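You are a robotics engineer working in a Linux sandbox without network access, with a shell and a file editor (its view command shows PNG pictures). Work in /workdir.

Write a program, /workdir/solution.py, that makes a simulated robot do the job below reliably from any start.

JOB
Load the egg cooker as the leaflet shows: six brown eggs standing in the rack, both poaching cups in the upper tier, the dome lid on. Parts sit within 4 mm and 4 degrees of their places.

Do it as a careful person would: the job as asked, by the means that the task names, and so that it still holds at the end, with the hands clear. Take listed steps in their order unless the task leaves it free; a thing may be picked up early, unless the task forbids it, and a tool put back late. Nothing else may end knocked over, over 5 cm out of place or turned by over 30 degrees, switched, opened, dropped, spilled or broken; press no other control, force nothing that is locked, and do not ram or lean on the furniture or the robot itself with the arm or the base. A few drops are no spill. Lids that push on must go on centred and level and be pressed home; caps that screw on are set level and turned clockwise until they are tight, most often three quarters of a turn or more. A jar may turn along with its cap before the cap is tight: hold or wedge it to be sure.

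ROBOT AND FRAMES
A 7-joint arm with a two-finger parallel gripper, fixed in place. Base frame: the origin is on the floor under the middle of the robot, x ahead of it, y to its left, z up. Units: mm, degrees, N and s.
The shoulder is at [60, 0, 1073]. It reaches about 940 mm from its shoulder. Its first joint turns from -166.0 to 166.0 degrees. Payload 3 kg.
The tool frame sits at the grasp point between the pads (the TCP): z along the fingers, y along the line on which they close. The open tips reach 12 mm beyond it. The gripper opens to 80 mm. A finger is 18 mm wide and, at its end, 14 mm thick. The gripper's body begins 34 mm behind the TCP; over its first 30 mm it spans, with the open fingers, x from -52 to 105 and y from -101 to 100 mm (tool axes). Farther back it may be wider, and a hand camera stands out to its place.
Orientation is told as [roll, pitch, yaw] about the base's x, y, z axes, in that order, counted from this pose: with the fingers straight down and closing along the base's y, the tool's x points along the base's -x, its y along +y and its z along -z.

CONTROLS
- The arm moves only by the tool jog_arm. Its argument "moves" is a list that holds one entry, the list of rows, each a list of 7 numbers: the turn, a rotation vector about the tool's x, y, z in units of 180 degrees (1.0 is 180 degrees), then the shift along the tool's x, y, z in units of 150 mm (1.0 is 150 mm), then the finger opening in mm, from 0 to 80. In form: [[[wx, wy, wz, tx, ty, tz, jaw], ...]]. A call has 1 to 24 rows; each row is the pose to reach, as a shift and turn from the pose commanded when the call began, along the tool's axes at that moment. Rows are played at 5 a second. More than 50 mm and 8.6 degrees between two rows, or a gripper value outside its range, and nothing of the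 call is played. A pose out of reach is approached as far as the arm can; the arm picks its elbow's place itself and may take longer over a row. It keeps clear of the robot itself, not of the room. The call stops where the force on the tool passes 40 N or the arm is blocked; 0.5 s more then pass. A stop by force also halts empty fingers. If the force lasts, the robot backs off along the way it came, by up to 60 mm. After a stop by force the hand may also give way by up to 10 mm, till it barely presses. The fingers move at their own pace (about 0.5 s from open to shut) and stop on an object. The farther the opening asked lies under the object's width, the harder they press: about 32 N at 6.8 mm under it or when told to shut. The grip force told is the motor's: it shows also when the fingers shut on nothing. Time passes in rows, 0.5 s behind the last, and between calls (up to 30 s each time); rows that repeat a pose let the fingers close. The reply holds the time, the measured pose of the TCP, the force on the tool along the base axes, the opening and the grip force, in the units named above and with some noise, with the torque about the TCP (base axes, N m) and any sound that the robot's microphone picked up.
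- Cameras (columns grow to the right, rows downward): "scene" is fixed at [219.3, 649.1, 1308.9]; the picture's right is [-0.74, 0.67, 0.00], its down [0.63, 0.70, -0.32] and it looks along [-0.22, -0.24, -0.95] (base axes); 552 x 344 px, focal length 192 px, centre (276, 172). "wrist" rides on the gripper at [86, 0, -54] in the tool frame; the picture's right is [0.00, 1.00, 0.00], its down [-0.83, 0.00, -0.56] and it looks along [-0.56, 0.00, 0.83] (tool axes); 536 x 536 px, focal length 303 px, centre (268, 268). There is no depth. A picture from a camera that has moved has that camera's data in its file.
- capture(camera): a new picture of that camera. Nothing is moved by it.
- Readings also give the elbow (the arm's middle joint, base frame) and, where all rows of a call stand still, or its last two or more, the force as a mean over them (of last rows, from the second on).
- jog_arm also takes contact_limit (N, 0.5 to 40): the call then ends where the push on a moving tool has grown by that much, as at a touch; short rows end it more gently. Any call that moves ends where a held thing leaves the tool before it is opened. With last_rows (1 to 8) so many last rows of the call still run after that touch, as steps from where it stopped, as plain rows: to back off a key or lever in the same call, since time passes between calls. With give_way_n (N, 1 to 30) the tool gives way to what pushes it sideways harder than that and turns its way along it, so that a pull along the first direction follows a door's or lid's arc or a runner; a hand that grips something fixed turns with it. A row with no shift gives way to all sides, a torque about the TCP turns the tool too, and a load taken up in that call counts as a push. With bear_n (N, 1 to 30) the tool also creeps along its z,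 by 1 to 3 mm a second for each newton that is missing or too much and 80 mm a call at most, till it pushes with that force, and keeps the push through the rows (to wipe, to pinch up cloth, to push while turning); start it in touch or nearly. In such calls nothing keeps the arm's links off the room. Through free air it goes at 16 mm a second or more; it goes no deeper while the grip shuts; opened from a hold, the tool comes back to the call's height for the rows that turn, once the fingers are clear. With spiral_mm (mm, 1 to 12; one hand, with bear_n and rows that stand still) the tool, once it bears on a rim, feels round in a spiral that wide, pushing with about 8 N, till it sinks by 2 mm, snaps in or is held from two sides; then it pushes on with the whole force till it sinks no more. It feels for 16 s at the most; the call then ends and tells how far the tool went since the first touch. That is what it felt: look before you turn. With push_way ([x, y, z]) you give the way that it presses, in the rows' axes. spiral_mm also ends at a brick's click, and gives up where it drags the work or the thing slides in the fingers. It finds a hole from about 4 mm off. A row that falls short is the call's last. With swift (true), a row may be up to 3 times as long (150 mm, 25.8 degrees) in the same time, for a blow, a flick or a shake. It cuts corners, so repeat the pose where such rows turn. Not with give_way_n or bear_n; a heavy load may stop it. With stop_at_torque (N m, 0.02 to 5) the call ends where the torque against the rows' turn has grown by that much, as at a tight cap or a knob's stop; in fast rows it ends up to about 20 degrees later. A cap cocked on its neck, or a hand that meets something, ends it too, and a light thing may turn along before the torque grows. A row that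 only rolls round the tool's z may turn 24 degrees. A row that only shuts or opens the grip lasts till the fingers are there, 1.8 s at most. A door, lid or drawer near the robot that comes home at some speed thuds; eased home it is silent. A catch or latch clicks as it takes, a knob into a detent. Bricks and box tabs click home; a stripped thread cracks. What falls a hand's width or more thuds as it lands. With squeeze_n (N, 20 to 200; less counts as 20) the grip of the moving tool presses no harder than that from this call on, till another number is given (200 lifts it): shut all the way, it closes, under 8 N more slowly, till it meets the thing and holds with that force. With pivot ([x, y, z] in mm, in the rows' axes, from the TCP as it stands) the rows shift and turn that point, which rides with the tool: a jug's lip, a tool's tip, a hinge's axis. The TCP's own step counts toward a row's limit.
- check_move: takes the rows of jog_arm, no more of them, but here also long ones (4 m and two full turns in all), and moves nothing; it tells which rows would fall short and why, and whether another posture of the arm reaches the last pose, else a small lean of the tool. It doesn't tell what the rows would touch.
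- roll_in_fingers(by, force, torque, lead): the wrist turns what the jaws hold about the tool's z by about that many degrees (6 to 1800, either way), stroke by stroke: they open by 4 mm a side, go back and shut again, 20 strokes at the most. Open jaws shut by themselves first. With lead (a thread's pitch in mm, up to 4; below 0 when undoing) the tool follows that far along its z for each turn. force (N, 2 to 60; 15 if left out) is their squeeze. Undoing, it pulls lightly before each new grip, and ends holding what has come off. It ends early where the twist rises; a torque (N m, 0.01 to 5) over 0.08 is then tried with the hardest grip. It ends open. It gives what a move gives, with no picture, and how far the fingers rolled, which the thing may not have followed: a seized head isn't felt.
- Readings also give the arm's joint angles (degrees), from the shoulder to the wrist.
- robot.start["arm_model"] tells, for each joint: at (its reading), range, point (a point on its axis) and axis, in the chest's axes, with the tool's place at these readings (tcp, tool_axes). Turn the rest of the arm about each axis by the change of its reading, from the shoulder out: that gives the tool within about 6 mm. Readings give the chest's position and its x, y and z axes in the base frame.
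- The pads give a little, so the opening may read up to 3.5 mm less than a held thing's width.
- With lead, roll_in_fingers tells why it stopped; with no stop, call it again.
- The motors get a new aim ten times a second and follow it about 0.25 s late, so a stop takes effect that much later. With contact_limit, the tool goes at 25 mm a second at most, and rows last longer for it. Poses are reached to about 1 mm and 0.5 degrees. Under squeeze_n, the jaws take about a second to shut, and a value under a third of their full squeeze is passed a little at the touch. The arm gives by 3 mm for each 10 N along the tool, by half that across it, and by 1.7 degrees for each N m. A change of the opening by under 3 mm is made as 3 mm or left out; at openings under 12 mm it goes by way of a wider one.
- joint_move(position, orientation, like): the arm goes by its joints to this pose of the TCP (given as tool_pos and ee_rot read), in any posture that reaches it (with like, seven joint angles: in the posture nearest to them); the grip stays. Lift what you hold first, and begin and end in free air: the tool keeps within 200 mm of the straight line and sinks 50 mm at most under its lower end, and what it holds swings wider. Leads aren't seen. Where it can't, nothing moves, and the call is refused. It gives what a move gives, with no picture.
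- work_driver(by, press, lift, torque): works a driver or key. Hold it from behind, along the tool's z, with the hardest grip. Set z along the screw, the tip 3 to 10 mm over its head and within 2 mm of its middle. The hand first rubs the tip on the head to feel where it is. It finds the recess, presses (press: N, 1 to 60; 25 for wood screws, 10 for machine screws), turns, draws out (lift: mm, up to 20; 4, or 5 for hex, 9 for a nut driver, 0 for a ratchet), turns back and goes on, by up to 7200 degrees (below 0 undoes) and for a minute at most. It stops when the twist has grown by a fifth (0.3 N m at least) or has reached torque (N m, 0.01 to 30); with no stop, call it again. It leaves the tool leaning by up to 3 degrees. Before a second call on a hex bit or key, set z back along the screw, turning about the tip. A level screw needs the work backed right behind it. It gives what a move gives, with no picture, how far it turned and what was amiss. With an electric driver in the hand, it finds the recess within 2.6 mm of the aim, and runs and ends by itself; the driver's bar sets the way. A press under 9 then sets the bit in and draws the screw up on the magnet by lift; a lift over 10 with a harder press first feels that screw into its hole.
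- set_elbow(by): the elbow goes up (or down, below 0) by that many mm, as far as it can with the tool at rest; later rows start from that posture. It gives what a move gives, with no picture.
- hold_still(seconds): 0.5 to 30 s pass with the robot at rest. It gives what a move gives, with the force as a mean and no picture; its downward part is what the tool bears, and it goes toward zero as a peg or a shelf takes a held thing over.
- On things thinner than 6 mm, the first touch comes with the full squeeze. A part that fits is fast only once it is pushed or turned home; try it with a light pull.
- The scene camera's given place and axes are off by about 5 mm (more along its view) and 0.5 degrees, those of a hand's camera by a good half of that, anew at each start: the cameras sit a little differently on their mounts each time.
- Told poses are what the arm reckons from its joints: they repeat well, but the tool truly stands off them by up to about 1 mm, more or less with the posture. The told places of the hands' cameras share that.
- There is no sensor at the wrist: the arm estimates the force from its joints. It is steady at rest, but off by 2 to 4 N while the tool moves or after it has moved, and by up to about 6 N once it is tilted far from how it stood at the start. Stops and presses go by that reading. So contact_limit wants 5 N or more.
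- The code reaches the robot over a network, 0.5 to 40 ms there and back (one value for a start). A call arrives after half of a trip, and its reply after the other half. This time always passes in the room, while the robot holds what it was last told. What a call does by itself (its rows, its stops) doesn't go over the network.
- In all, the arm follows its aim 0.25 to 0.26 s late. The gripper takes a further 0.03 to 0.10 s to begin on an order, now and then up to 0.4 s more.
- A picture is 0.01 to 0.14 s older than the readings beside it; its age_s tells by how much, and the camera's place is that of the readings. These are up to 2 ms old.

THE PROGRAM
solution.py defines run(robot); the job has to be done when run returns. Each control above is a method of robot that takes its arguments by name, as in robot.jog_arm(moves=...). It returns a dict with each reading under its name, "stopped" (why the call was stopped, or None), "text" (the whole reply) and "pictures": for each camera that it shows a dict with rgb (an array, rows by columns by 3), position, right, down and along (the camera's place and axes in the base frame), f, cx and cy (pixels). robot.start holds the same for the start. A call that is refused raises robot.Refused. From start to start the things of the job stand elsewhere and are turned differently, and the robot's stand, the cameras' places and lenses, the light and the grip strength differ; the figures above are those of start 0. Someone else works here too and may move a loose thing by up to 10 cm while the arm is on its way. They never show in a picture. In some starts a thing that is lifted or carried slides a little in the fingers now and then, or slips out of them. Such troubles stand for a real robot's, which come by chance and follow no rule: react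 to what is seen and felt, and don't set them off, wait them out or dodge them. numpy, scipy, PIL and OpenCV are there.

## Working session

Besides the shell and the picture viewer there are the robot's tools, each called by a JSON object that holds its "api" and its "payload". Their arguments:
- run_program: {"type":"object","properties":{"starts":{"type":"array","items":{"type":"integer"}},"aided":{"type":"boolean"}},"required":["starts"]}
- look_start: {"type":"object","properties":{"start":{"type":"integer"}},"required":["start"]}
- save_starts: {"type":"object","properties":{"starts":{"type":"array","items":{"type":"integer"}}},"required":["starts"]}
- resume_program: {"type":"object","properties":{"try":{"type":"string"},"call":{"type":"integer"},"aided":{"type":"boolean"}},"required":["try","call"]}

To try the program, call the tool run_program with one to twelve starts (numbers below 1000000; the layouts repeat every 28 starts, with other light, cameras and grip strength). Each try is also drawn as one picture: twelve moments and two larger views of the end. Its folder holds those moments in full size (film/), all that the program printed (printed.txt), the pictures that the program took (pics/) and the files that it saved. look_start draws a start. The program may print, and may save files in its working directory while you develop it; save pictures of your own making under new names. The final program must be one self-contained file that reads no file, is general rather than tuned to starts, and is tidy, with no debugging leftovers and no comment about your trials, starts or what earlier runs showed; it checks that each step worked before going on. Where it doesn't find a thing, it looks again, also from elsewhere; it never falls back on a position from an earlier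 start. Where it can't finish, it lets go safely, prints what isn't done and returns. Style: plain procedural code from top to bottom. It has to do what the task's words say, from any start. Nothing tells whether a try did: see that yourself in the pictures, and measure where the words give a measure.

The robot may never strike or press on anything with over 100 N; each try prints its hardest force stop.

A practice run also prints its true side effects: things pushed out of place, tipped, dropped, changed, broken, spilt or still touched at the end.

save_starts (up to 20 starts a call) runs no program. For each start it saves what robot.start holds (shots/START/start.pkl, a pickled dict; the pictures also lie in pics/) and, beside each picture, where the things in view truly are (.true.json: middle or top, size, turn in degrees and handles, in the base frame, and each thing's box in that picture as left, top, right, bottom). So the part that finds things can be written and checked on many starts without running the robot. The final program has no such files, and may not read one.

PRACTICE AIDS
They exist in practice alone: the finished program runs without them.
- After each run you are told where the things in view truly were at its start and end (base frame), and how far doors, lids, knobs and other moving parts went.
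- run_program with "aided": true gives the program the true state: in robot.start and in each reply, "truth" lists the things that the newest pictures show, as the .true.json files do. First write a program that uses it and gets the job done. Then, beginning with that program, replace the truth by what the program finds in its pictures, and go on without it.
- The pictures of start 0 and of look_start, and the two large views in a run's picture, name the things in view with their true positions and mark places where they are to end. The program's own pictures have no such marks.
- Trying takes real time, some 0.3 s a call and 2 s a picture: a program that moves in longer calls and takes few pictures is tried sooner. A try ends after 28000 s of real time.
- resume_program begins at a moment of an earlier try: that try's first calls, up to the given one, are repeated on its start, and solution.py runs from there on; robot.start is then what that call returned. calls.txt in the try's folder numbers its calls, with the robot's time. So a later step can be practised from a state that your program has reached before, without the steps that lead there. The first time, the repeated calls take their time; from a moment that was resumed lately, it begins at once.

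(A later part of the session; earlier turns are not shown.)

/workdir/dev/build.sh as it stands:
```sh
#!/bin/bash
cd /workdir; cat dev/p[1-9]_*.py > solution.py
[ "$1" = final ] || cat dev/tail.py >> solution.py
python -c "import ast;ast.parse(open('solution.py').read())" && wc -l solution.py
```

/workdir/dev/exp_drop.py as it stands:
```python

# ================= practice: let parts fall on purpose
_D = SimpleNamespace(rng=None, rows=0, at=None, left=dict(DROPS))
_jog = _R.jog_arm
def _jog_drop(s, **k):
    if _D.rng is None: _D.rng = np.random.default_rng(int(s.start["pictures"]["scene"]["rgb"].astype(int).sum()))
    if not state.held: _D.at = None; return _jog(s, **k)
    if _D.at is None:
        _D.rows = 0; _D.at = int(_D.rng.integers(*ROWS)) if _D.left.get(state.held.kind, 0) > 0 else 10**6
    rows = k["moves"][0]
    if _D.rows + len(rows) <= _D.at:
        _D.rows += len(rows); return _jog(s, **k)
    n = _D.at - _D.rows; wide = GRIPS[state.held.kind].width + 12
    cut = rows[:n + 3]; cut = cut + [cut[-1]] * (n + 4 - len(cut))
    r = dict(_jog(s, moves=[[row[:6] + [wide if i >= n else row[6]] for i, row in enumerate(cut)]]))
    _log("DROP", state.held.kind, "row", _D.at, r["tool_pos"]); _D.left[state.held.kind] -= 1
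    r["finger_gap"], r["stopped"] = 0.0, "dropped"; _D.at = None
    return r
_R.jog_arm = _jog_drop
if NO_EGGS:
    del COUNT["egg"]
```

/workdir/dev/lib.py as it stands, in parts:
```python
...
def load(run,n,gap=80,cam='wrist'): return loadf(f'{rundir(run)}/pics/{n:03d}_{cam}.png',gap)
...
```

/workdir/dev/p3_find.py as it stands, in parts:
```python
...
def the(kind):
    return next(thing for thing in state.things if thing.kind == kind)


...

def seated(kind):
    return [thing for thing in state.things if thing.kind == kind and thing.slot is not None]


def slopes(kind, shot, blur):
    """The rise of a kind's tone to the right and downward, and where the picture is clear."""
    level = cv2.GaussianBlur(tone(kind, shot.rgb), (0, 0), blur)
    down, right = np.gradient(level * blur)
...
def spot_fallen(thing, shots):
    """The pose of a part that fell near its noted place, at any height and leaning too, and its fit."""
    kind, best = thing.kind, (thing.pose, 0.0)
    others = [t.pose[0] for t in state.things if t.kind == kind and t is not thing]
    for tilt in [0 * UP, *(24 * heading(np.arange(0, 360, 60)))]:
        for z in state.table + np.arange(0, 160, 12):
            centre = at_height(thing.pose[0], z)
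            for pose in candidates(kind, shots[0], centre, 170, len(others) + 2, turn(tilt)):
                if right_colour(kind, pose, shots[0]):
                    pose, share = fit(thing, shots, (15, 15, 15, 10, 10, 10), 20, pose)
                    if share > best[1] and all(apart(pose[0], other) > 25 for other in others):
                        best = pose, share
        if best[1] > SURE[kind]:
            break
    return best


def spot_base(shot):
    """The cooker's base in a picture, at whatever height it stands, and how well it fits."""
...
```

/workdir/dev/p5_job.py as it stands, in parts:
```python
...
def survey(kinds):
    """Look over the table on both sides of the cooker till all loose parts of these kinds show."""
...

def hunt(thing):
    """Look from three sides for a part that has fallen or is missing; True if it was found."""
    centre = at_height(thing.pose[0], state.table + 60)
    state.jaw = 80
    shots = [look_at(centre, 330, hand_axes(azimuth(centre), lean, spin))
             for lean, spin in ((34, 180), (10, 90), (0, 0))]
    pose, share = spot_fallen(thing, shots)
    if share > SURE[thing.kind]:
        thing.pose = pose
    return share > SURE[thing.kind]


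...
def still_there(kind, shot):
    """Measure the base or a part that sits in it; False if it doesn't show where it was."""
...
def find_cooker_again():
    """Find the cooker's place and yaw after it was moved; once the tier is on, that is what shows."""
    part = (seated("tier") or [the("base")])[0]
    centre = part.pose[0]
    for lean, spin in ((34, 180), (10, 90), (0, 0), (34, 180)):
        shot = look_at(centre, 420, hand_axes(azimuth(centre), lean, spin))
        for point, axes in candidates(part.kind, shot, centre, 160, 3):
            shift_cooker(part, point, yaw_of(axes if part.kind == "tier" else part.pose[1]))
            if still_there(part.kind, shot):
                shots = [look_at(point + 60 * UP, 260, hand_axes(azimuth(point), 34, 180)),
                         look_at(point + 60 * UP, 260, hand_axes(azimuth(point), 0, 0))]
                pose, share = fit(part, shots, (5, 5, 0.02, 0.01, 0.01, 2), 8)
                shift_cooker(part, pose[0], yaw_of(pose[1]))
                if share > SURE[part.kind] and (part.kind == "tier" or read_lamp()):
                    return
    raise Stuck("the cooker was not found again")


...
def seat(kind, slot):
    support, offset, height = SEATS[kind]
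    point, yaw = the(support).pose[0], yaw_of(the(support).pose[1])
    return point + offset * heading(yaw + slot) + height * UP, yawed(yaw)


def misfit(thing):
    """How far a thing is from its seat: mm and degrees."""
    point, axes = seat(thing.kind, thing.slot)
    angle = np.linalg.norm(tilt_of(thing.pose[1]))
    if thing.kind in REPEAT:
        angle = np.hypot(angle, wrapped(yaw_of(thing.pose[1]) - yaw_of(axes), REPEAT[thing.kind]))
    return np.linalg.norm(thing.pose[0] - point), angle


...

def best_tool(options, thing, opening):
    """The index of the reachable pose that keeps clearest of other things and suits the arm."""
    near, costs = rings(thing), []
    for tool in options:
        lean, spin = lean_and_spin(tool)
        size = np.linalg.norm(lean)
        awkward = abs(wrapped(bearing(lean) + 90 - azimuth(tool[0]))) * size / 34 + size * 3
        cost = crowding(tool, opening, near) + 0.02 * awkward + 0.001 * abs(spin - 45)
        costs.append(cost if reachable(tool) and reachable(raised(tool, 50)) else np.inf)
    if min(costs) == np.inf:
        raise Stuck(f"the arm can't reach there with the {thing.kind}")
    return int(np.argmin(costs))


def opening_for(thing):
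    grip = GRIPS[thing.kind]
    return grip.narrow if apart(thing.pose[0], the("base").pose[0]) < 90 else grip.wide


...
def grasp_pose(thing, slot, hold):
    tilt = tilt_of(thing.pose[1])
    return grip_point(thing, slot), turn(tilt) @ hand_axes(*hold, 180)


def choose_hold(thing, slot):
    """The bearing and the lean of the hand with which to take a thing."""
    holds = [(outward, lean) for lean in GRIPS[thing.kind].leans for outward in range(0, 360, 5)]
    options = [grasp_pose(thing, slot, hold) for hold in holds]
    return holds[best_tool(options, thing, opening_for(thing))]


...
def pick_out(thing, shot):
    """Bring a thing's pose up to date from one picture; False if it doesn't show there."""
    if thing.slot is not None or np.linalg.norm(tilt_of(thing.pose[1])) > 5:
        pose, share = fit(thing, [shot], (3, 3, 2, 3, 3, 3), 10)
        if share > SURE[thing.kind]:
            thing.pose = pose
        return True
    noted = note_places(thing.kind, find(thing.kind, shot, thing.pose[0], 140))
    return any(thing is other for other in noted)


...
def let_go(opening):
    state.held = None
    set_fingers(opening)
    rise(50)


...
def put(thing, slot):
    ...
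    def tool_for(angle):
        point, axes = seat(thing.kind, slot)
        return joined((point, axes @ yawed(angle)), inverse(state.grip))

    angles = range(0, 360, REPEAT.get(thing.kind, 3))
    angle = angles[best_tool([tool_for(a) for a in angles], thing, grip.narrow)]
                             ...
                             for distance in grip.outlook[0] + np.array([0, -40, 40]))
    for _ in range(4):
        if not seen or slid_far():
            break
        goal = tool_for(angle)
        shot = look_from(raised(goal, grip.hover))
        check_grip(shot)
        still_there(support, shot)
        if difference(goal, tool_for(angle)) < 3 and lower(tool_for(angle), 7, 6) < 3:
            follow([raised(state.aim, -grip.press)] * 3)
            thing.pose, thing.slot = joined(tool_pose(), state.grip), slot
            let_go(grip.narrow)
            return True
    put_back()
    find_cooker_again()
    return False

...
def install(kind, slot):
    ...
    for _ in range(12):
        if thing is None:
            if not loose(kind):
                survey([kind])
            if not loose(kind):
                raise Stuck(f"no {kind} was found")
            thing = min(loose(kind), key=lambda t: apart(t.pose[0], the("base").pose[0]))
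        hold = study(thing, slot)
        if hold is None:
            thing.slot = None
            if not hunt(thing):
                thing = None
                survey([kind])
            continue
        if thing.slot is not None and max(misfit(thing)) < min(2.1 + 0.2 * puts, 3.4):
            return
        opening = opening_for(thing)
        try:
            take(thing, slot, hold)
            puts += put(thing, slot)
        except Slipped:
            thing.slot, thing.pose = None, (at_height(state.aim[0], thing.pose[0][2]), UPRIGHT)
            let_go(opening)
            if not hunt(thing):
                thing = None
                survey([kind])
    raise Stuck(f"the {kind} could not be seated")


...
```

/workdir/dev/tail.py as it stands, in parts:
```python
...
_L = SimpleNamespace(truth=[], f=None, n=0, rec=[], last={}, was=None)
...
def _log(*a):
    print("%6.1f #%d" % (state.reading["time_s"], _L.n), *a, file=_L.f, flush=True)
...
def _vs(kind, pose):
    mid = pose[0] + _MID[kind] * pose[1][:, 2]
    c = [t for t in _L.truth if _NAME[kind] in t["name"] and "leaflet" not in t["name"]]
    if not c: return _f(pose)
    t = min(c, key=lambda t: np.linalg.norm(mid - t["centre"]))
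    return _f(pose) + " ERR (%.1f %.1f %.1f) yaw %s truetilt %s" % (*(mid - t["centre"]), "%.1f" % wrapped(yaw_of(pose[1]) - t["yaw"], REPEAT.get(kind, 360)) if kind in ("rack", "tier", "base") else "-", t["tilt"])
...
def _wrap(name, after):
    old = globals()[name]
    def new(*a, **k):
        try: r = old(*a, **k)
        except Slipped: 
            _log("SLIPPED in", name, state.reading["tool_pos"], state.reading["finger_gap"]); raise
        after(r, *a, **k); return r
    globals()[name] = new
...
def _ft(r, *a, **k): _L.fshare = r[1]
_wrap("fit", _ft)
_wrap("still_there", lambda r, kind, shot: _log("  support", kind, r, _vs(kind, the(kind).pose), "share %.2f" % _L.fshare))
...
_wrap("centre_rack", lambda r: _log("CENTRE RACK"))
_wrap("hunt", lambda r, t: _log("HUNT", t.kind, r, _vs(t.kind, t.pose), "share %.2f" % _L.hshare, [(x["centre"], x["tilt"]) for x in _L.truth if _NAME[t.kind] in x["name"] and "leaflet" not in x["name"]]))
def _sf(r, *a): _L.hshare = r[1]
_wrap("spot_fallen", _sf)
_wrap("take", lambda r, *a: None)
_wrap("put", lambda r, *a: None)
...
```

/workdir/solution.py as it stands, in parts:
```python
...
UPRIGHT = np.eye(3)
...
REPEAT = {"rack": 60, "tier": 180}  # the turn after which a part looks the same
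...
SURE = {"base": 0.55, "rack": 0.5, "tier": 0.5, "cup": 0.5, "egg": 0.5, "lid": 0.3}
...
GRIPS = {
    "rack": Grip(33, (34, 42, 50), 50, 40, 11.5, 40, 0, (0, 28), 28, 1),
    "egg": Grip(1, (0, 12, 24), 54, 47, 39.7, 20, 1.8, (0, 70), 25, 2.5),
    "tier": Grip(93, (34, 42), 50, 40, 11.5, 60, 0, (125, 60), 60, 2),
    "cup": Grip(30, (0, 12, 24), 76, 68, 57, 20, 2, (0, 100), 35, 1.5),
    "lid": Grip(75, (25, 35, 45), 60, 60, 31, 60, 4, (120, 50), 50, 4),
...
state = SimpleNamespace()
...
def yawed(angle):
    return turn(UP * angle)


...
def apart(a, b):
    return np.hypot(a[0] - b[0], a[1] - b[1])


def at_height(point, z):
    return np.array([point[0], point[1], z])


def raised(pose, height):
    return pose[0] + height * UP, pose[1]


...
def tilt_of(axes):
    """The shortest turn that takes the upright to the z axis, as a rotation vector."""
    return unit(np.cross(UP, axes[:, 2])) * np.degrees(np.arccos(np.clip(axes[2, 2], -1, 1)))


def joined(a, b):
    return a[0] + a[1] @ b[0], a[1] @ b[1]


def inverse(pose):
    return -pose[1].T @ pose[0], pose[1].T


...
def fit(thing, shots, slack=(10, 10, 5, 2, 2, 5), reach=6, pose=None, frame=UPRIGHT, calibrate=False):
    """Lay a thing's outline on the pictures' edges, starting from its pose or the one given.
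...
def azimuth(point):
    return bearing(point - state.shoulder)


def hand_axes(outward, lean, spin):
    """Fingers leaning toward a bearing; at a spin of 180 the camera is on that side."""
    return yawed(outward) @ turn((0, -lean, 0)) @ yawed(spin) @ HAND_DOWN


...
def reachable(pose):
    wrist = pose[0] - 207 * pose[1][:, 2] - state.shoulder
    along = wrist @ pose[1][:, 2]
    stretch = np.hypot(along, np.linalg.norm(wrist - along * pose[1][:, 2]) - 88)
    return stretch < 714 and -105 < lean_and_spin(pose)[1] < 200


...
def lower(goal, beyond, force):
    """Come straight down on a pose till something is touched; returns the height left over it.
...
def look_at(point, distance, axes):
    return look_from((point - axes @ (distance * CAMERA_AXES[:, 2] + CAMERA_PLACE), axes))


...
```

```bash
cd /workdir; python - <<'E'
p='/workdir/dev/p3_find.py'; s=open(p).read()
s=s.replace('''        if best[1] > SURE[kind]:
            break
    return best


def spot_base''','''        if best[1] > SURE[kind] - 0.1:
            return best[0]
    return None


def spot_base''')
s=s.replace('''    """The pose of a part that fell near its noted place, at any height and leaning too, and its fit."""''','''    """The pose of a part that fell near its noted place, at any height and leaning too, or None."""''')
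s=s.replace('''def seated(kind):
    return [thing for thing in state.things if thing.kind == kind and thing.slot is not None]
''','''def seated(kind):
    return [thing for thing in state.things if thing.kind == kind and thing.slot is not None]


def in_cooker(thing):
    return apart(thing.pose[0], the("base").pose[0]) < 90
''')
open(p,'w').write(s)

p='/workdir/dev/p5_job.py'; s=open(p).read()
s=s.replace('''def hunt(thing):
    """Look from three sides for a part that has fallen or is missing; True if it was found."""
    centre = at_height(thing.pose[0], state.table + 60)
    state.jaw = 80
    shots = [look_at(centre, 330, hand_axes(azimuth(centre), lean, spin))
             for lean, spin in ((34, 180), (10, 90), (0, 0))]
    pose, share = spot_fallen(thing, shots)
    if share > SURE[thing.kind]:
        thing.pose = pose
    return share > SURE[thing.kind]
''','''def hunt(thing, slot):
    """Look for a part that has fallen or is missing: nearby, then over the whole table.

    Returns the part, or None if it wasn't nearby.
    """
    centre = at_height(thing.pose[0], state.table + 60)
    thing.slot, state.jaw = None, 80
    shots = [look_at(centre, 330, hand_axes(azimuth(centre), lean, spin))
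             for lean, spin in ((34, 180), (10, 90), (0, 0))]
    pose = spot_fallen(thing, shots)
    if pose is None:
        survey([thing.kind])
        return None
    thing.pose = pose
    if np.linalg.norm(pose[0] - seat(thing.kind, slot)[0]) < 6:
        thing.slot = slot
    return thing
''')
s=s.replace('''            if still_there(part.kind, shot):
                shots = [look_at(point + 60''','''            if fit(part, [shot], (3, 3, 0.02, 0.01, 0.01, 1))[1] > SURE[part.kind]:
                shots = [look_at(point + 60''')
s=s.replace('''def misfit(thing):''','''def seat_pose(kind, slot, angle, grip):
    """The pose of the hand in which a part, held with this grip and turned so, is on its seat."""
    point, axes = seat(kind, slot)
    return joined((point, axes @ yawed(angle)), inverse(grip))


def misfit(thing):''')
s=s.replace('''def best_tool(options, thing, opening):''','''def workable(tool):
    return reachable(tool) and reachable(raised(tool, 50))


def best_tool(options, thing, opening):''')
s=s.replace('''        costs.append(cost if reachable(tool) and reachable(raised(tool, 50)) else np.inf)
    if min(costs) == np.inf:''','''        costs.append(cost if workable(tool) else np.inf)
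    if min(costs, default=np.inf) == np.inf:''')
s=s.replace('''    return grip.narrow if apart(thing.pose[0], the("base").pose[0]) < 90 else grip.wide''','''    return grip.narrow if in_cooker(thing) else grip.wide''')
s=s.replace('''    """The bearing and the lean of the hand with which to take a thing."""
    holds = [(outward, lean) for lean in GRIPS[thing.kind].leans for outward in range(0, 360, 5)]
    options''','''    """The bearing and the lean of the hand with which a thing can be taken and put on its seat."""
    def suits_seat(hold):
        grip = joined(inverse(grasp_pose(thing, slot, hold)), thing.pose)
        return any(workable(seat_pose(thing.kind, slot, angle, grip))
                   for angle in range(0, 360, REPEAT.get(thing.kind, 60)))

    holds = [(outward, lean) for lean in GRIPS[thing.kind].leans for outward in range(0, 360, 5)
             if suits_seat((outward, lean))]
    options''')
s=s.replace('''    if thing.slot is not None or np.linalg.norm(tilt_of(thing.pose[1])) > 5:''','''    if in_cooker(thing) or np.linalg.norm(tilt_of(thing.pose[1])) > 5:''')
s=s.replace('''        point, axes = seat(thing.kind, slot)
        return joined((point, axes @ yawed(angle)), inverse(state.grip))

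    angles''','''        return seat_pose(thing.kind, slot, angle, state.grip)

    angles''')
s=s.replace("and lower(tool_for(angle), 7, 6) < 3:","and -5 < lower(tool_for(angle), 7, 6) < 3:")
s=s.replace('''        if hold is None:
            thing.slot = None
            if not hunt(thing):
                thing = None
                survey([kind])
            continue
''','''        if hold is None:
            thing = hunt(thing, slot)
            continue
''')
s=s.replace('''            thing.slot, thing.pose = None, (at_height(state.aim[0], thing.pose[0][2]), UPRIGHT)
            let_go(opening)
            if not hunt(thing):
                thing = None
                survey([kind])
''','''            thing.pose = at_height(state.aim[0], thing.pose[0][2]), UPRIGHT
            let_go(opening)
            thing = hunt(thing, slot)
''')
open(p,'w').write(s)

p='/workdir/dev/tail.py'; s=open(p).read()
s=s.replace('''_wrap("hunt", lambda r, t: _log("HUNT", t.kind, r, _vs(t.kind, t.pose), "share %.2f" % _L.hshare, [''','''_wrap("spot_fallen", lambda r, t, shots: _log("HUNT", t.kind, r is not None, _vs(t.kind, r or t.pose), "share %.2f" % (_fit0(t, shots, (3, 3, 3, 3, 3, 3), 3, r)[1] if r else 0), [''')
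s=s.replace('''def _sf(r, *a): _L.hshare = r[1]
_wrap("spot_fallen", _sf)
''','')
s=s.replace('''_wrap("fit", _ft)''','''_fit0 = fit
_wrap("fit", _ft)''')
open(p,'w').write(s)
p='/workdir/dev/exp_drop.py'; s=open(p).read()
s=s.replace("for i, row in enumerate(cut)]]))","for i, row in enumerate(cut)]], **{a: b for a, b in k.items() if a != 'moves'}))")
open(p,'w').write(s)
E
git diff --no-index --stat dev_bak_019/p5_job.py dev/p5_job.py | tail -1
dev/build.sh; echo 'DROPS=dict(rack=1,tier=2,cup=3,lid=2); ROWS=(4,24); NO_EGGS=True' >> solution.py; cat dev/exp_drop.py >> solution.py
```

```text
1167 solution.pybash: git: command not found
```

{"api": "run_program", "payload": {"starts": [33,34,35,36,37,38,39,40], "aided": true}}

```text
start 33: the program ran to its end; ended at 774 s after 243 calls; force stops 0; side effects: none; picture: runs/020_start33/film.png
truly, at the start (base frame, mm): egg cooker base middle [385.0, 612.0, 770.0], turned -45.0 degrees; egg rack middle [286.0, 845.0, 773.0], turned -39.0 degrees; brown egg middle [76.0, 754.0, 783.0], turned -51.0 degrees; brown egg middle [115.0, 706.0, 783.0], turned -52.0 degrees; brown egg middle [154.0, 658.0, 783.0], turned -52.0 degrees; brown egg middle [124.0, 793.0, 783.0], turned -52.0 degrees; brown egg middle [163.0, 745.0, 783.0], turned -51.0 degrees; brown egg middle [202.0, 697.0, 783.0], turned -51.0 degrees; upper tier middle [482.0, 397.0, 801.0], turned -28.0 degrees; poaching cup middle [570.0, 261.0, 762.0], turned -48.0 degrees; poaching cup middle [645.0, 327.0, 762.0], turned -48.0 degrees; dome lid middle [638.0, 535.0, 789.0], turned -48.0 degrees; black cutting board middle [597.0, 426.0, 744.0], turned -48.0 degrees
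truly, at the end (base frame, mm): egg cooker base middle [385.0, 612.0, 770.0], turned -45.0 degrees; egg rack middle [386.0, 612.0, 809.0], turned -46.0 degrees; brown egg middle [76.0, 754.0, 783.0], turned -51.0 degrees; brown egg middle [115.0, 706.0, 783.0], turned -52.0 degrees; brown egg middle [154.0, 658.0, 783.0], turned -52.0 degrees; brown egg middle [124.0, 793.0, 783.0], turned -52.0 degrees; brown egg middle [163.0, 745.0, 783.0], turned -51.0 degrees; brown egg middle [202.0, 697.0, 783.0], turned -51.0 degrees; upper tier middle [273.0, 552.0, 827.0], turned -48.0 degrees; dome lid middle [638.0, 535.0, 789.0], turned -48.0 degrees; pink egg holder middle [139.0, 725.0, 756.0], turned -51.0 degrees
Stopped: the tier could not be seated. Not done: tier, cup, lid.

start 34: the program ran to its end; ended at 332 s after 131 calls; force stops 0; side effects: cooker tier on the floor; picture: runs/020_start34/film.png
truly, at the start (base frame, mm): egg cooker base middle [349.0, 583.0, 770.0], turned -42.0 degrees; egg rack middle [276.0, 846.0, 773.0], turned -36.0 degrees; brown egg middle [71.0, 744.0, 783.0], turned -48.0 degrees; brown egg middle [112.0, 698.0, 783.0], turned -49.0 degrees; brown egg middle [154.0, 652.0, 783.0], turned -49.0 degrees; brown egg middle [116.0, 785.0, 783.0], turned -48.0 degrees; brown egg middle [158.0, 740.0, 783.0], turned -48.0 degrees; brown egg middle [200.0, 694.0, 783.0], turned -48.0 degrees; upper tier middle [483.0, 382.0, 801.0], turned -28.0 degrees; poaching cup middle [570.0, 246.0, 762.0], turned -48.0 degrees; poaching cup middle [645.0, 312.0, 762.0], turned -48.0 degrees; dome lid middle [638.0, 520.0, 789.0], turned -48.0 degrees
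truly, at the end (base frame, mm): egg cooker base middle [349.0, 583.0, 770.0], turned -42.0 degrees; egg rack middle [349.0, 583.0, 809.0], turned -43.0 degrees; brown egg middle [71.0, 744.0, 783.0], turned -48.0 degrees; brown egg middle [112.0, 698.0, 783.0], turned -49.0 degrees; brown egg middle [154.0, 652.0, 783.0], turned -49.0 degrees; brown egg middle [116.0, 785.0, 783.0], turned -48.0 degrees; brown egg middle [158.0, 740.0, 783.0], turned -48.0 degrees; brown egg middle [200.0, 694.0, 783.0], turned -48.0 degrees; upper tier middle [1838.0, -1738.0, 87.0], turned -29.0 degrees; poaching cup middle [570.0, 246.0, 762.0], turned -48.0 degrees; poaching cup middle [645.0, 312.0, 762.0], turned -48.0 degrees; dome lid middle [638.0, 520.0, 789.0], turned -48.0 degrees; pink egg holder middle [135.0, 719.0, 756.0], turned -48.0 degrees; grey cutting board middle [209.0, 786.0, 744.0], turned -48.0 degrees; black cutting board middle [598.0, 410.0, 744.0], turned -48.0 degrees; egg cooker leaflet middle [646.0, 864.0, 873.0], turned -41.0 degrees
Stopped: row 1 steps farther than a row can; nothing moved. Not done: tier, cup, lid.

start 35: the program ran to its end; ended at 621 s after 216 calls; force stops 0; side effects: none; picture: runs/020_start35/film.png
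truly, at the start (base frame, mm): egg cooker base middle [361.0, 585.0, 770.0], turned -34.0 degrees; egg rack middle [260.0, 859.0, 773.0], turned -31.0 degrees; brown egg middle [65.0, 739.0, 783.0], turned -43.0 degrees; brown egg middle [111.0, 697.0, 783.0], turned -43.0 degrees; brown egg middle [156.0, 655.0, 783.0], turned -43.0 degrees; brown egg middle [107.0, 785.0, 783.0], turned -43.0 degrees; brown egg middle [153.0, 743.0, 783.0], turned -43.0 degrees; brown egg middle [198.0, 701.0, 783.0], turned -43.0 degrees; upper tier middle [516.0, 349.0, 801.0], turned -23.0 degrees; poaching cup middle [616.0, 222.0, 762.0], turned -43.0 degrees; poaching cup middle [685.0, 295.0, 762.0], turned -43.0 degrees; dome lid middle [658.0, 501.0, 789.0], turned -43.0 degrees; pink egg holder middle [132.0, 720.0, 756.0], turned -43.0 degrees; black cutting board middle [628.0, 389.0, 744.0], turned -43.0 degrees
truly, at the end (base frame, mm): egg cooker base middle [361.0, 585.0, 770.0], turned -34.0 degrees; egg rack middle [361.0, 585.0, 809.0], turned -34.0 degrees; brown egg middle [65.0, 739.0, 783.0], turned -43.0 degrees; brown egg middle [111.0, 697.0, 783.0], turned -43.0 degrees; brown egg middle [156.0, 655.0, 783.0], turned -43.0 degrees; brown egg middle [107.0, 785.0, 783.0], turned -43.0 degrees; brown egg middle [153.0, 743.0, 783.0], turned -43.0 degrees; brown egg middle [198.0, 701.0, 783.0], turned -43.0 degrees; upper tier middle [362.0, 462.0, 828.0], turned -11.0 degrees; poaching cup middle [617.0, 222.0, 762.0], turned -43.0 degrees; poaching cup middle [685.0, 295.0, 762.0], turned -43.0 degrees; dome lid middle [658.0, 501.0, 789.0], turned -43.0 degrees
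Stopped: the tier could not be seated. Not done: tier, cup, lid.

start 36: the program ran to its end; ended at 666 s after 247 calls; force stops 0; side effects: none; picture: runs/020_start36/film.png
truly, at the start (base frame, mm): egg cooker base middle [357.0, 601.0, 770.0], turned -44.0 degrees; egg rack middle [260.0, 864.0, 773.0], turned -27.0 degrees; brown egg middle [72.0, 733.0, 783.0], turned -40.0 degrees; brown egg middle [120.0, 693.0, 783.0], turned -40.0 degrees; brown egg middle [168.0, 654.0, 783.0], turned -40.0 degrees; brown egg middle [112.0, 780.0, 783.0], turned -40.0 degrees; brown egg middle [159.0, 741.0, 783.0], turned -40.0 degrees; brown egg middle [207.0, 702.0, 783.0], turned -40.0 degrees; upper tier middle [475.0, 376.0, 801.0], turned -24.0 degrees; poaching cup middle [572.0, 247.0, 762.0], turned -44.0 degrees; poaching cup middle [642.0, 319.0, 762.0], turned -44.0 degrees; dome lid middle [620.0, 526.0, 789.0], turned -44.0 degrees; pink egg holder middle [140.0, 717.0, 756.0], turned -39.0 degrees; black cutting board middle [587.0, 413.0, 744.0], turned -44.0 degrees; grey cutting board middle [203.0, 794.0, 744.0], turned -39.0 degrees
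truly, at the end (base frame, mm): egg cooker base middle [357.0, 601.0, 770.0], turned -44.0 degrees; egg rack middle [357.0, 600.0, 809.0], turned -44.0 degrees; brown egg middle [72.0, 732.0, 783.0], turned -40.0 degrees; brown egg middle [120.0, 693.0, 783.0], turned -40.0 degrees; brown egg middle [166.0, 655.0, 783.0], turned -31.0 degrees; brown egg middle [112.0, 780.0, 783.0], turned -40.0 degrees; brown egg middle [160.0, 741.0, 783.0], turned -40.0 degrees; brown egg middle [208.0, 702.0, 783.0], turned -40.0 degrees; upper tier middle [475.0, 376.0, 801.0], turned -24.0 degrees; poaching cup middle [572.0, 247.0, 762.0], turned -44.0 degrees; poaching cup middle [642.0, 319.0, 762.0], turned -44.0 degrees; dome lid middle [620.0, 526.0, 789.0], turned -44.0 degrees; pink egg holder middle [140.0, 717.0, 756.0], turned -39.0 degrees; grey cutting board middle [203.0, 794.0, 744.0], turned -39.0 degrees; black cutting board middle [587.0, 413.0, 744.0], turned -44.0 degrees; egg cooker leaflet middle [708.0, 818.0, 873.0], turned -35.0 degrees
Stopped: the rack could not be seated. Not done: rack, tier, cup, lid.

start 37: the program ran to its end; ended at 778 s after 238 calls; force stops 0; side effects: none; picture: runs/020_start37/film.png
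truly, at the start (base frame, mm): egg cooker base middle [358.0, 577.0, 770.0], turned -42.0 degrees; egg rack middle [270.0, 840.0, 773.0], turned -35.0 degrees; brown egg middle [67.0, 734.0, 783.0], turned -47.0 degrees; brown egg middle [109.0, 689.0, 783.0], turned -47.0 degrees; brown egg middle [152.0, 644.0, 783.0], turned -48.0 degrees; brown egg middle [112.0, 777.0, 783.0], turned -47.0 degrees; brown egg middle [154.0, 732.0, 783.0], turned -47.0 degrees; brown egg middle [197.0, 687.0, 783.0], turned -47.0 degrees; upper tier middle [490.0, 376.0, 801.0], turned -22.0 degrees; poaching cup middle [592.0, 250.0, 762.0], turned -42.0 degrees; poaching cup middle [659.0, 325.0, 762.0], turned -42.0 degrees; dome lid middle [630.0, 531.0, 789.0], turned -42.0 degrees; pink egg holder middle [132.0, 710.0, 756.0], turned -47.0 degrees; grey cutting board middle [205.0, 779.0, 744.0], turned -47.0 degrees; black cutting board middle [602.0, 417.0, 744.0], turned -42.0 degrees
truly, at the end (base frame, mm): egg cooker base middle [358.0, 577.0, 770.0], turned -42.0 degrees; egg rack middle [358.0, 576.0, 809.0], turned -42.0 degrees; brown egg middle [67.0, 734.0, 783.0], turned -47.0 degrees; brown egg middle [109.0, 689.0, 783.0], turned -48.0 degrees; brown egg middle [152.0, 644.0, 783.0], turned -48.0 degrees; brown egg middle [112.0, 777.0, 783.0], turned -47.0 degrees; brown egg middle [154.0, 732.0, 783.0], turned -47.0 degrees; brown egg middle [197.0, 687.0, 783.0], turned -47.0 degrees; upper tier middle [256.0, 511.0, 828.0], turned -39.0 degrees; poaching cup middle [592.0, 250.0, 762.0], turned -42.0 degrees; poaching cup middle [659.0, 325.0, 762.0], turned -42.0 degrees; dome lid middle [630.0, 531.0, 789.0], turned -42.0 degrees
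Stopped: the tier could not be seated. Not done: tier, cup, lid.

start 38: the program ran to its end; ended at 615 s after 218 calls; force stops 0; side effects: none; picture: runs/020_start38/film.png
truly, at the start (base frame, mm): egg cooker base middle [414.0, 620.0, 770.0], turned -28.0 degrees; egg rack middle [268.0, 851.0, 773.0], turned -34.0 degrees; brown egg middle [66.0, 743.0, 783.0], turned -47.0 degrees; brown egg middle [109.0, 698.0, 783.0], turned -47.0 degrees; brown egg middle [152.0, 654.0, 783.0], turned -47.0 degrees; brown egg middle [110.0, 786.0, 783.0], turned -47.0 degrees; brown egg middle [154.0, 741.0, 783.0], turned -47.0 degrees; brown egg middle [197.0, 697.0, 783.0], turned -47.0 degrees; upper tier middle [515.0, 356.0, 801.0], turned -25.0 degrees; poaching cup middle [611.0, 225.0, 762.0], turned -45.0 degrees; poaching cup middle [681.0, 296.0, 762.0], turned -45.0 degrees; dome lid middle [661.0, 503.0, 789.0], turned -45.0 degrees; pink egg holder middle [131.0, 719.0, 756.0], turned -46.0 degrees; grey cutting board middle [203.0, 789.0, 744.0], turned -46.0 degrees
truly, at the end (base frame, mm): egg cooker base middle [414.0, 620.0, 770.0], turned -28.0 degrees; egg rack middle [415.0, 620.0, 809.0], turned -88.0 degrees; brown egg middle [66.0, 743.0, 783.0], turned -47.0 degrees; brown egg middle [109.0, 698.0, 783.0], turned -47.0 degrees; brown egg middle [152.0, 654.0, 783.0], turned -47.0 degrees; brown egg middle [110.0, 786.0, 783.0], turned -47.0 degrees; brown egg middle [154.0, 741.0, 783.0], turned -47.0 degrees; brown egg middle [197.0, 697.0, 783.0], turned -47.0 degrees; upper tier middle [346.0, 512.0, 827.0], turned -33.0 degrees; poaching cup middle [611.0, 225.0, 762.0], turned -45.0 degrees; poaching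 cup middle [681.0, 296.0, 762.0], turned -45.0 degrees; dome lid middle [661.0, 503.0, 789.0], turned -45.0 degrees
Stopped: the tier could not be seated. Not done: tier, cup, lid.

start 39: the program ran to its end; ended at 719 s after 317 calls; force stops 0; side effects: none; picture: runs/020_start39/film.png
truly, at the start (base frame, mm): egg cooker base middle [393.0, 603.0, 770.0], turned -42.0 degrees; egg rack middle [281.0, 835.0, 773.0], turned -37.0 degrees; brown egg middle [74.0, 736.0, 783.0], turned -49.0 degrees; brown egg middle [115.0, 689.0, 783.0], turned -49.0 degrees; brown egg middle [156.0, 643.0, 783.0], turned -49.0 degrees; brown egg middle [121.0, 777.0, 783.0], turned -49.0 degrees; brown egg middle [162.0, 730.0, 783.0], turned -49.0 degrees; brown egg middle [203.0, 684.0, 783.0], turned -49.0 degrees; upper tier middle [502.0, 366.0, 801.0], turned -24.0 degrees; poaching cup middle [599.0, 237.0, 762.0], turned -44.0 degrees; poaching cup middle [669.0, 309.0, 762.0], turned -44.0 degrees; dome lid middle [647.0, 516.0, 789.0], turned -44.0 degrees; black cutting board middle [615.0, 404.0, 744.0], turned -44.0 degrees
truly, at the end (base frame, mm): egg cooker base middle [393.0, 603.0, 770.0], turned -42.0 degrees; egg rack middle [394.0, 603.0, 809.0], turned -43.0 degrees; brown egg middle [74.0, 736.0, 783.0], turned -49.0 degrees; brown egg middle [115.0, 689.0, 783.0], turned -49.0 degrees; brown egg middle [156.0, 643.0, 783.0], turned -49.0 degrees; brown egg middle [121.0, 777.0, 783.0], turned -49.0 degrees; brown egg middle [162.0, 730.0, 783.0], turned -49.0 degrees; brown egg middle [203.0, 684.0, 783.0], turned -49.0 degrees; upper tier middle [393.0, 604.0, 845.0], turned -42.0 degrees; poaching cup middle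 [426.0, 575.0, 860.0], turned 21.0 degrees; poaching cup middle [361.0, 633.0, 860.0], turned 47.0 degrees; dome lid middle [474.0, 324.0, 790.0], turned 30.0 degrees; grey cutting board middle [214.0, 775.0, 744.0], turned -49.0 degrees; pink egg holder middle [139.0, 710.0, 756.0], turned -49.0 degrees
Stopped: no lid was found. Not done: lid.

start 40: the program ran to its end; ended at 635 s after 229 calls; force stops 0; side effects: none; picture: runs/020_start40/film.png
truly, at the start (base frame, mm): egg cooker base middle [403.0, 590.0, 770.0], turned -26.0 degrees; egg rack middle [269.0, 858.0, 773.0], turned -32.0 degrees; brown egg middle [70.0, 744.0, 783.0], turned -45.0 degrees; brown egg middle [115.0, 701.0, 783.0], turned -45.0 degrees; brown egg middle [159.0, 658.0, 783.0], turned -45.0 degrees; brown egg middle [114.0, 789.0, 783.0], turned -45.0 degrees; brown egg middle [158.0, 745.0, 783.0], turned -45.0 degrees; brown egg middle [202.0, 702.0, 783.0], turned -45.0 degrees; upper tier middle [522.0, 359.0, 801.0], turned -28.0 degrees; poaching cup middle [611.0, 224.0, 762.0], turned -48.0 degrees; poaching cup middle [685.0, 291.0, 762.0], turned -48.0 degrees; dome lid middle [675.0, 499.0, 789.0], turned -48.0 degrees; pink egg holder middle [136.0, 723.0, 756.0], turned -44.0 degrees; grey cutting board middle [206.0, 794.0, 744.0], turned -44.0 degrees
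truly, at the end (base frame, mm): egg cooker base middle [403.0, 590.0, 770.0], turned -26.0 degrees; egg rack middle [403.0, 590.0, 809.0], turned -85.0 degrees; brown egg middle [70.0, 744.0, 783.0], turned -45.0 degrees; brown egg middle [115.0, 701.0, 783.0], turned -45.0 degrees; brown egg middle [159.0, 658.0, 783.0], turned -45.0 degrees; brown egg middle [114.0, 789.0, 783.0], turned -45.0 degrees; brown egg middle [158.0, 745.0, 783.0], turned -45.0 degrees; brown egg middle [202.0, 702.0, 783.0], turned -45.0 degrees; upper tier middle [358.0, 473.0, 828.0], turned -26.0 degrees; poaching cup middle [611.0, 224.0, 762.0], turned -48.0 degrees; poaching cup middle [685.0, 291.0, 762.0], turned -48.0 degrees; dome lid middle [675.0, 499.0, 789.0], turned -48.0 degrees
Stopped: the tier could not be seated. Not done: tier, cup, lid.
```

```bash
cd /workdir; for s in 33 35 34; do echo == $s; awk '/DROP/{f=1} f' runs/020_start$s/log.txt | cut -c1-210 | awk '/DROP tier/{g=1} g' | head -14; done; echo == 36; cut -c1-200 runs/020_start36/log.txt | head -24; echo == 39; awk '/DROP lid/{g=1} g' runs/020_start39/log.txt | cut -c1-200; grep -h -E "HUNT|DROP" runs/020_start39/log.txt | cut -c1-220
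```

```text
== 33
 182.3 #23 DROP tier row 8 [423.3, 442.1, 958.7]
 184.3 #23 SLIPPED in put [423.3, 442.1, 958.7] 0.0
 188.8 #24 MOVED? upper tier [477.0, 393.0, 801.0] -29.0 0 6
 196.6 #26 HUNT tier True [477.6 393.8 747.6] yaw 151.2 tilt(-0.1 -0.1) ERR (0.4 0.7 0.1) yaw 0.2 truetilt 0 share 0.98 [([477.0, 393.0, 801.0], 0)]
 225.3 #28 study tier 0 (45, 34) [477.6 393.5 747.6] yaw 151.2 tilt(-0.1 -0.1) ERR (0.5 0.4 0.1) yaw 0.2 truetilt 0 share 0.93 
 235.8 #28   lower 0.5 [-0.1 -0.4  0.5] [-2.1, -2.1, -2.2] spin 182
 242.8 #29   support base True [385.7 612.0 739.4] yaw -45.0 tilt(0.0 0.0) ERR (0.7 -0.0 -0.6) yaw 0.0 truetilt 0 share 1.00
 242.8 #29 GAP tier 11.7 -> 23.8 from [275. 551. 945.] to [302.6, 566.1, 958.8] taken [477. 393. 841.]
 242.8 #29 DROP tier row 20 [302.6, 566.1, 958.8]
 244.4 #29 SLIPPED in put [302.6, 566.1, 958.8] 0.0
 257.7 #32 HUNT tier True [291.6 563.9 778.3] yaw 134.0 tilt(-21.0 -13.4) ERR (-0.6 -0.4 -0.3) yaw 2.0 truetilt 27 share 0.71 [([273.0, 552.0, 827.0], 27)]
 293.2 #35 study tier 0 None [293.0 563.6 779.0] yaw 134.3 tilt(-22.7 -12.7) ERR (-0.6 -0.2 -0.1) yaw 2.3 truetilt 27 share 0.93 
 306.9 #38 HUNT tier True [294.0 563.0 779.5] yaw 134.4 tilt(-23.5 -12.4) ERR (-0.4 -0.5 0.2) yaw 2.4 truetilt 27 share 0.71 [([273.0, 552.0, 827.0], 27)]
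 342.3 #41 study tier 0 None [293.0 563.3 779.0] yaw 134.3 tilt(-22.7 -12.6) ERR (-0.6 -0.4 -0.1) yaw 2.3 truetilt 27 share 0.93 
== 35
 163.6 #22 DROP tier row 13 [305.2, 493.8, 959.7]
 166.7 #22 SLIPPED in put [305.2, 493.8, 959.7] 0.0
 179.9 #25 HUNT tier True [362.0 487.5 780.7] yaw -12.2 tilt(0.3 -27.8) ERR (0.3 0.6 0.0) yaw -1.2 truetilt 28 share 0.89 [([362.0, 462.0, 828.0], 28)]
 208.1 #28 study tier 0 None [361.2 486.7 780.5] yaw -12.2 tilt(0.9 -27.5) ERR (-0.0 -0.0 -0.1) yaw -1.2 truetilt 28 share 0.93 
 219.0 #31 HUNT tier True [361.9 487.4 780.9] yaw 167.8 tilt(0.4 -27.8) ERR (0.3 0.5 0.2) yaw -1.2 truetilt 28 share 0.89 [([362.0, 462.0, 828.0], 28)]
 245.3 #34 study tier 0 None [361.2 486.7 780.5] yaw 167.8 tilt(0.9 -27.5) ERR (0.0 0.0 -0.1) yaw -1.2 truetilt 28 share 0.93 
 256.4 #37 HUNT tier True [362.1 487.4 780.4] yaw 167.8 tilt(0.3 -27.7) ERR (0.4 0.5 -0.3) yaw -1.2 truetilt 28 share 0.89 [([362.0, 462.0, 828.0], 28)]
 289.5 #40 study tier 0 None [361.4 486.7 780.2] yaw 167.8 tilt(0.8 -27.5) ERR (0.1 0.0 -0.3) yaw -1.2 truetilt 28 share 0.93 
 300.5 #43 HUNT tier True [362.2 487.3 780.6] yaw 167.8 tilt(0.3 -27.8) ERR (0.5 0.4 -0.1) yaw -1.2 truetilt 28 share 0.89 [([362.0, 462.0, 828.0], 28)]
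 322.4 #46 study tier 0 None [361.4 486.8 780.5] yaw 167.8 tilt(0.8 -27.5) ERR (0.2 0.1 -0.0) yaw -1.2 truetilt 28 share 0.93 
 333.4 #49 HUNT tier True [362.1 487.5 780.5] yaw 167.8 tilt(0.3 -27.8) ERR (0.3 0.5 -0.1) yaw -1.2 truetilt 28 share 0.89 [([362.0, 462.0, 828.0], 28)]
 359.0 #52 study tier 0 None [361.2 486.8 780.2] yaw 167.8 tilt(0.8 -27.5) ERR (-0.0 0.1 -0.3) yaw -1.2 truetilt 28 share 0.93 
 370.0 #55 HUNT tier True [362.1 487.4 780.7] yaw 167.7 tilt(0.3 -27.8) ERR (0.4 0.5 0.0) yaw -1.3 truetilt 28 share 0.88 [([362.0, 462.0, 828.0], 28)]
 398.4 #58 study tier 0 None [361.2 487.1 780.2] yaw 167.8 tilt(0.9 -27.5) ERR (0.0 0.4 -0.3) yaw -1.2 truetilt 28 share 0.93 
== 34
 204.1 #26 DROP tier row 17 [236.4, 527.2, 944.6]
 207.8 #26 SLIPPED in put [236.4, 527.2, 944.6] 0.0
 213.8 #27 MOVED? upper tier [1510.0, -1328.0, 88.0] -51.0 90 2118
 217.8 #28 MOVED? upper tier [1838.0, -1738.0, 87.0] -29.0 90 525
 221.5 #29 HUNT tier True [345.8 586.6 703.4] yaw 169.6 tilt(5.7 -8.3) ERR (-1486.9 2316.9 669.1) yaw 18.6 truetilt 90 share 0.76 [([1838.0, -1738.0, 87.0], 90)]
 275.8 #35 study tier 0 None [345.8 586.6 703.4] yaw 169.6 tilt(5.7 -8.3) ERR (-1486.9 2316.9 669.1) yaw 18.6 truetilt 90 share 0.36 
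 289.5 #38 HUNT tier True [350.5 586.4 703.8] yaw 36.7 tilt(-2.4 -9.6) ERR (-1489.8 2315.5 669.5) yaw 65.7 truetilt 90 share 0.72 [([1838.0, -1738.0, 87.0], 90)]
 331.5 #39 end cpu 217
== 36
  27.2 #6 calib [-0.78 -2.34 -7.83 -0.11  0.09 -0.11] [356.4 600.3 739.5] yaw -0.0 tilt(0.0 0.0) ERR (-0.6 -0.7 -0.5) yaw 44.0 truetilt 0
  61.6 #11 survey ['rack', 'tier', 'cup', 'lid'] [('rack', [260.0, 863.0, 748.0]), ('tier', [474.0, 376.0, 748.0]), ('cup', [640.0, 320.0, 747.0]), ('cup', [571.0, 248.0, 747.0]), ('lid', [618.0, 526.
  67.9 #13 lamp True [356.4 600.3 739.5] yaw -44.4 tilt(0.0 -0.0) ERR (-0.6 -0.7 -0.5) yaw -0.4 truetilt 0 share 0.89
  79.0 #15 study rack 0 (75, 42) [259.5 863.5 747.2] yaw 32.6 tilt(0.2 -0.2) ERR (-0.4 -0.6 -0.3) yaw -0.4 truetilt 0 share 0.97 
  84.2 #15   lower 0.5 [-0.   0.4  0.5] [-0.3, -0.1, -1.0] spin 178
  86.7 #15 DROP rack row 4 [259.2, 863.6, 820.2]
  88.8 #15 SLIPPED in take [259.2, 863.6, 820.2] 0.0
 101.8 #18 HUNT rack True [260.0 862.8 748.0] yaw 32.5 tilt(0.0 -0.0) ERR (-1.0 -0.2 0.5) yaw -0.5 truetilt 0 share 0.99 [([261.0, 863.0, 773.0], 0)]
 134.5 #20 study rack 0 (75, 42) [259.9 862.8 747.4] yaw 32.6 tilt(0.1 -0.1) ERR (-1.1 -0.2 -0.1) yaw -0.4 truetilt 0 share 0.97 
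 139.6 #20   lower 5.1 [0.6 2.2 5.1] [-1.1, 0.5, -0.7] spin 178
 139.6 #20 SLIPPED in take [260.6, 864.9, 785.5] 49.5
 153.1 #23 HUNT rack True [260.0 863.0 748.2] yaw 32.5 tilt(-0.0 0.1) ERR (-1.0 -0.0 0.7) yaw -0.5 truetilt 0 share 0.98 [([261.0, 863.0, 773.0], 0)]
 184.1 #25 study rack 0 (75, 42) [259.9 863.0 747.5] yaw 32.5 tilt(-0.0 -0.1) ERR (-1.1 -0.1 0.0) yaw -0.5 truetilt 0 share 0.97 
 195.1 #25   lower 6.3 [1.6 1.6 6.3] [-1.9, -0.3, -0.9] spin 178
 195.1 #25 SLIPPED in take [261.5, 864.5, 786.8] 49.5
 208.3 #28 HUNT rack True [260.0 862.8 748.2] yaw 32.5 tilt(-0.0 0.1) ERR (-1.0 -0.2 0.7) yaw -0.5 truetilt 0 share 0.98 [([261.0, 863.0, 773.0], 0)]
 240.8 #30 study rack 0 (75, 42) [259.8 862.9 747.5] yaw 32.5 tilt(0.0 -0.1) ERR (-1.1 -0.2 -0.0) yaw -0.5 truetilt 0 share 0.97 
 253.5 #30   lower 7.7 [0.8 2.2 7.7] [-1.0, 1.9, -1.3] spin 178
 253.5 #30 SLIPPED in take [260.7, 865.0, 788.2] 49.5
 266.8 #33 HUNT rack True [259.9 862.7 747.8] yaw 32.5 tilt(0.0 -0.0) ERR (-1.1 -0.3 0.3) yaw -0.5 truetilt 0 share 0.99 [([261.0, 863.0, 773.0], 0)]
 292.2 #35 study rack 0 (75, 42) [259.7 862.9 747.4] yaw 32.5 tilt(0.1 -0.1) ERR (-1.3 -0.2 -0.1) yaw -0.5 truetilt 0 share 0.97 
 305.0 #35   lower 8.4 [0.1 2.3 8.4] [-1.0, 1.2, -1.6] spin 178
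 305.0 #35 SLIPPED in take [259.8, 865.1, 788.8] 49.5
 318.2 #38 HUNT rack True [259.8 862.8 748.1] yaw 32.6 tilt(-0.0 0.1) ERR (-1.2 -0.2 0.6) yaw -0.4 truetilt 0 share 0.99 [([261.0, 863.0, 773.0], 0)]
== 39
 582.0 #73 DROP lid row 16 [334.9, 499.8, 1004.4]
 585.5 #73 SLIPPED in put [334.9, 499.8, 1004.4] 0.0
 590.1 #74 MOVED? dome lid [474.0, 324.0, 790.0] 30.0 151 258
 597.9 #76 HUNT lid False [334.9 499.8 749.2] yaw 0.0 tilt(0.0 0.0) ERR (-139.1 175.8 0.2) yaw - truetilt 151 share 0.00 [([474.0, 324.0, 790.0], 151)]
 674.8 #85 survey ['lid'] []
 716.2 #94 survey ['lid'] []
 718.9 #94 end cpu 167
  91.5 #15 DROP rack row 7 [297.2, 802.3, 864.5]
 105.8 #18 HUNT rack True [280.8 836.1 747.9] yaw 23.5 tilt(-0.0 -0.0) ERR (-0.2 0.1 0.4) yaw 0.5 truetilt 0 share 0.99 [([281.0, 836.0, 773.0], 0)]
 193.4 #26 DROP tier row 5 [502.5, 367.1, 881.7]
 208.7 #29 HUNT tier True [502.0 367.5 747.8] yaw 156.2 tilt(-0.1 -0.2) ERR (-0.1 0.2 0.3) yaw 0.2 truetilt 0 share 0.98 [([502.0, 367.0, 801.0], 0)]
 258.1 #33 DROP tier row 7 [500.2, 390.4, 959.4]
 272.4 #36 HUNT tier True [531.8 369.6 748.0] yaw 156.4 tilt(-0.0 -0.0) ERR (-0.2 0.5 0.5) yaw 0.4 truetilt 0 share 1.00 [([532.0, 369.0, 801.0], 0)]
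 363.4 #44 DROP cup row 15 [490.3, 498.3, 969.7]
 383.2 #47 HUNT cup True [554.4 430.6 749.0] yaw -0.0 tilt(-0.9 1.9) ERR (0.2 0.0 1.5) yaw - truetilt 0 share 0.95 [([599.0, 237.0, 762.0], 0), ([554.0, 431.0, 762.0], 0)]
 411.8 #49 DROP cup row 23 [361.3, 633.2, 976.8]
 432.9 #52 HUNT cup True [360.6 633.6 845.1] yaw -0.0 tilt(0.3 1.1) ERR (-0.4 0.9 -0.4) yaw - truetilt 0 share 0.83 [([599.0, 237.0, 762.0], 0), ([361.0, 633.0, 860.0], 0)]
 466.4 #56 DROP cup row 9 [584.2, 267.8, 961.3]
 485.0 #59 HUNT cup True [600.6 236.9 748.8] yaw -0.0 tilt(0.2 0.8) ERR (-0.3 0.1 1.3) yaw - truetilt 0 share 0.95 [([601.0, 237.0, 762.0], 0), ([361.0, 633.0, 860.0], 0)]
 582.0 #73 DROP lid row 16 [334.9, 499.8, 1004.4]
 597.9 #76 HUNT lid False [334.9 499.8 749.2] yaw 0.0 tilt(0.0 0.0) ERR (-139.1 175.8 0.2) yaw - truetilt 151 share 0.00 [([474.0, 324.0, 790.0], 151)]
```

```bash
cd /workdir; grep -h "study rack" runs/01[6789]_*/log.txt runs/020*/log.txt | grep -v MISFIT | awk '{print $6,$7,$8,$9}' | sort | uniq -c | sort -k3 | awk '{printf "%s %s%s %s %s; ", $1,$2,$3,$4,$5}'; echo; ls runs/020_start36/film | head -20; sed -n 55,62p runs/020_start36/calls.txt | cut -c1-200; python - <<'E'
import pickle,glob
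s=pickle.load(open(glob.glob('/workdir/shots/*/start.pkl')[0],'rb'))
print(s['arm_model'])
E
```

```text
1 (75,34) [246.1 838.7; 1 (75,34) [258.1 858.7; 1 (75,34) [260.4 859.7; 1 (75,34) [260.5 850.8; 1 (75,34) [266.9 851.1; 1 (75,34) [268.0 851.8; 1 (75,34) [268.2 844.2; 1 (75,34) [268.2 851.5; 1 (75,34) [270.3 840.4; 1 (75,34) [270.5 839.9; 1 (75,34) [271.1 853.2; 1 (75,34) [272.0 846.9; 1 (75,34) [273.7 852.1; 1 (75,34) [274.3 833.8; 1 (75,34) [274.6 854.5; 1 (75,34) [275.0 822.5; 1 (75,34) [275.1 838.5; 1 (75,34) [275.1 848.4; 1 (75,34) [275.7 846.0; 1 (75,34) [276.4 850.1; 1 (75,34) [277.3 845.4; 1 (75,34) [277.4 846.6; 1 (75,34) [280.4 851.8; 1 (75,34) [281.0 835.5; 1 (75,34) [281.0 836.4; 1 (75,34) [281.2 834.9; 1 (75,34) [281.3 835.0; 1 (75,34) [281.3 847.3; 1 (75,34) [284.1 849.7; 1 (75,34) [286.4 844.7; 1 (75,34) [286.6 844.9; 1 (60,34) [379.1 590.1; 1 (60,34) [379.3 590.1; 1 (50,34) [379.6 623.4; 1 (60,34) [386.6 612.4; 1 (50,34) [399.4 599.6; 1 (60,34) [404.5 612.6; 1 (60,34) [404.6 613.3; 1 (60,34) [408.5 613.3; 1 (75,42) [259.5 863.5; 2 (75,42) [259.6 863.1; 1 (75,42) [259.7 862.9; 1 (75,42) [259.7 863.0; 2 (75,42) [259.8 862.8; 2 (75,42) [259.8 862.9; 1 (75,42) [259.9 862.8; 1 (75,42) [259.9 862.9; 1 (75,42) [259.9 863.0; 1 (75,42) [260.7 860.1; 1 (75,42) [261.5 863.6; 1 (75,42) [269.4 858.5; 1 (75,42) [269.5 858.5; 1 (75,42) [277.4 856.1; 1 (75,42) [279.2 857.6; 1 (75,42) [281.4 857.5; 1 (75,42) [298.2 854.2; 
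00_0s.png
01_20s.png
02_49s.png
03_68s.png
04_90s.png
05_136s.png
06_188s.png
07_248s.png
08_318s.png
09_393s.png
10_534s.png
11_666s.png
55 140.9 s jog_arm
56 142.7 s jog_arm
57 145.4 s jog_arm
58 145.4 s capture
59 149.3 s jog_arm
60 149.4 s capture
61 153.1 s jog_arm
62 153.1 s capture
{'at': [72.38, -27.03, 15.64, 150.48, 8.58, 55.88, 81.53], 'range': [[-164.0, 164.0], [-99.0, 99.0], [-164.0, 164.0], [6.0, 174.0], [-164.0, 164.0], [-33.0, 179.0], [-209.0, 119.0]], 'point': [[60.0, 0.0, 0.0], [60.0, 0.0, 0.0], [16.5, -136.9, 281.5], [16.8, -62.7, 317.6], [57.8, 299.1, 170.3], [57.8, 299.1, 170.3], [70.7, 386.3, 63.5]], 'axis': [[0.0, 0.0, 1.0], [-0.9531, 0.3027, 0.0], [-0.1375, -0.4331, 0.8908], [-0.9905, 0.0626, -0.1225], [0.121, 0.8199, -0.5596], [-0.9892, 0.1469, 0.0012], [-0.001, 0.0017, -1.0]], 'slides': [False, False, False, False, False, False, False], 'tcp': [70.6, 386.5, -36.5], 'tool_axes': [[-1.0, -0.0005, 0.001], [-0.0005, 1.0, 0.0017], [-0.001, 0.0017, -1.0]]}
```

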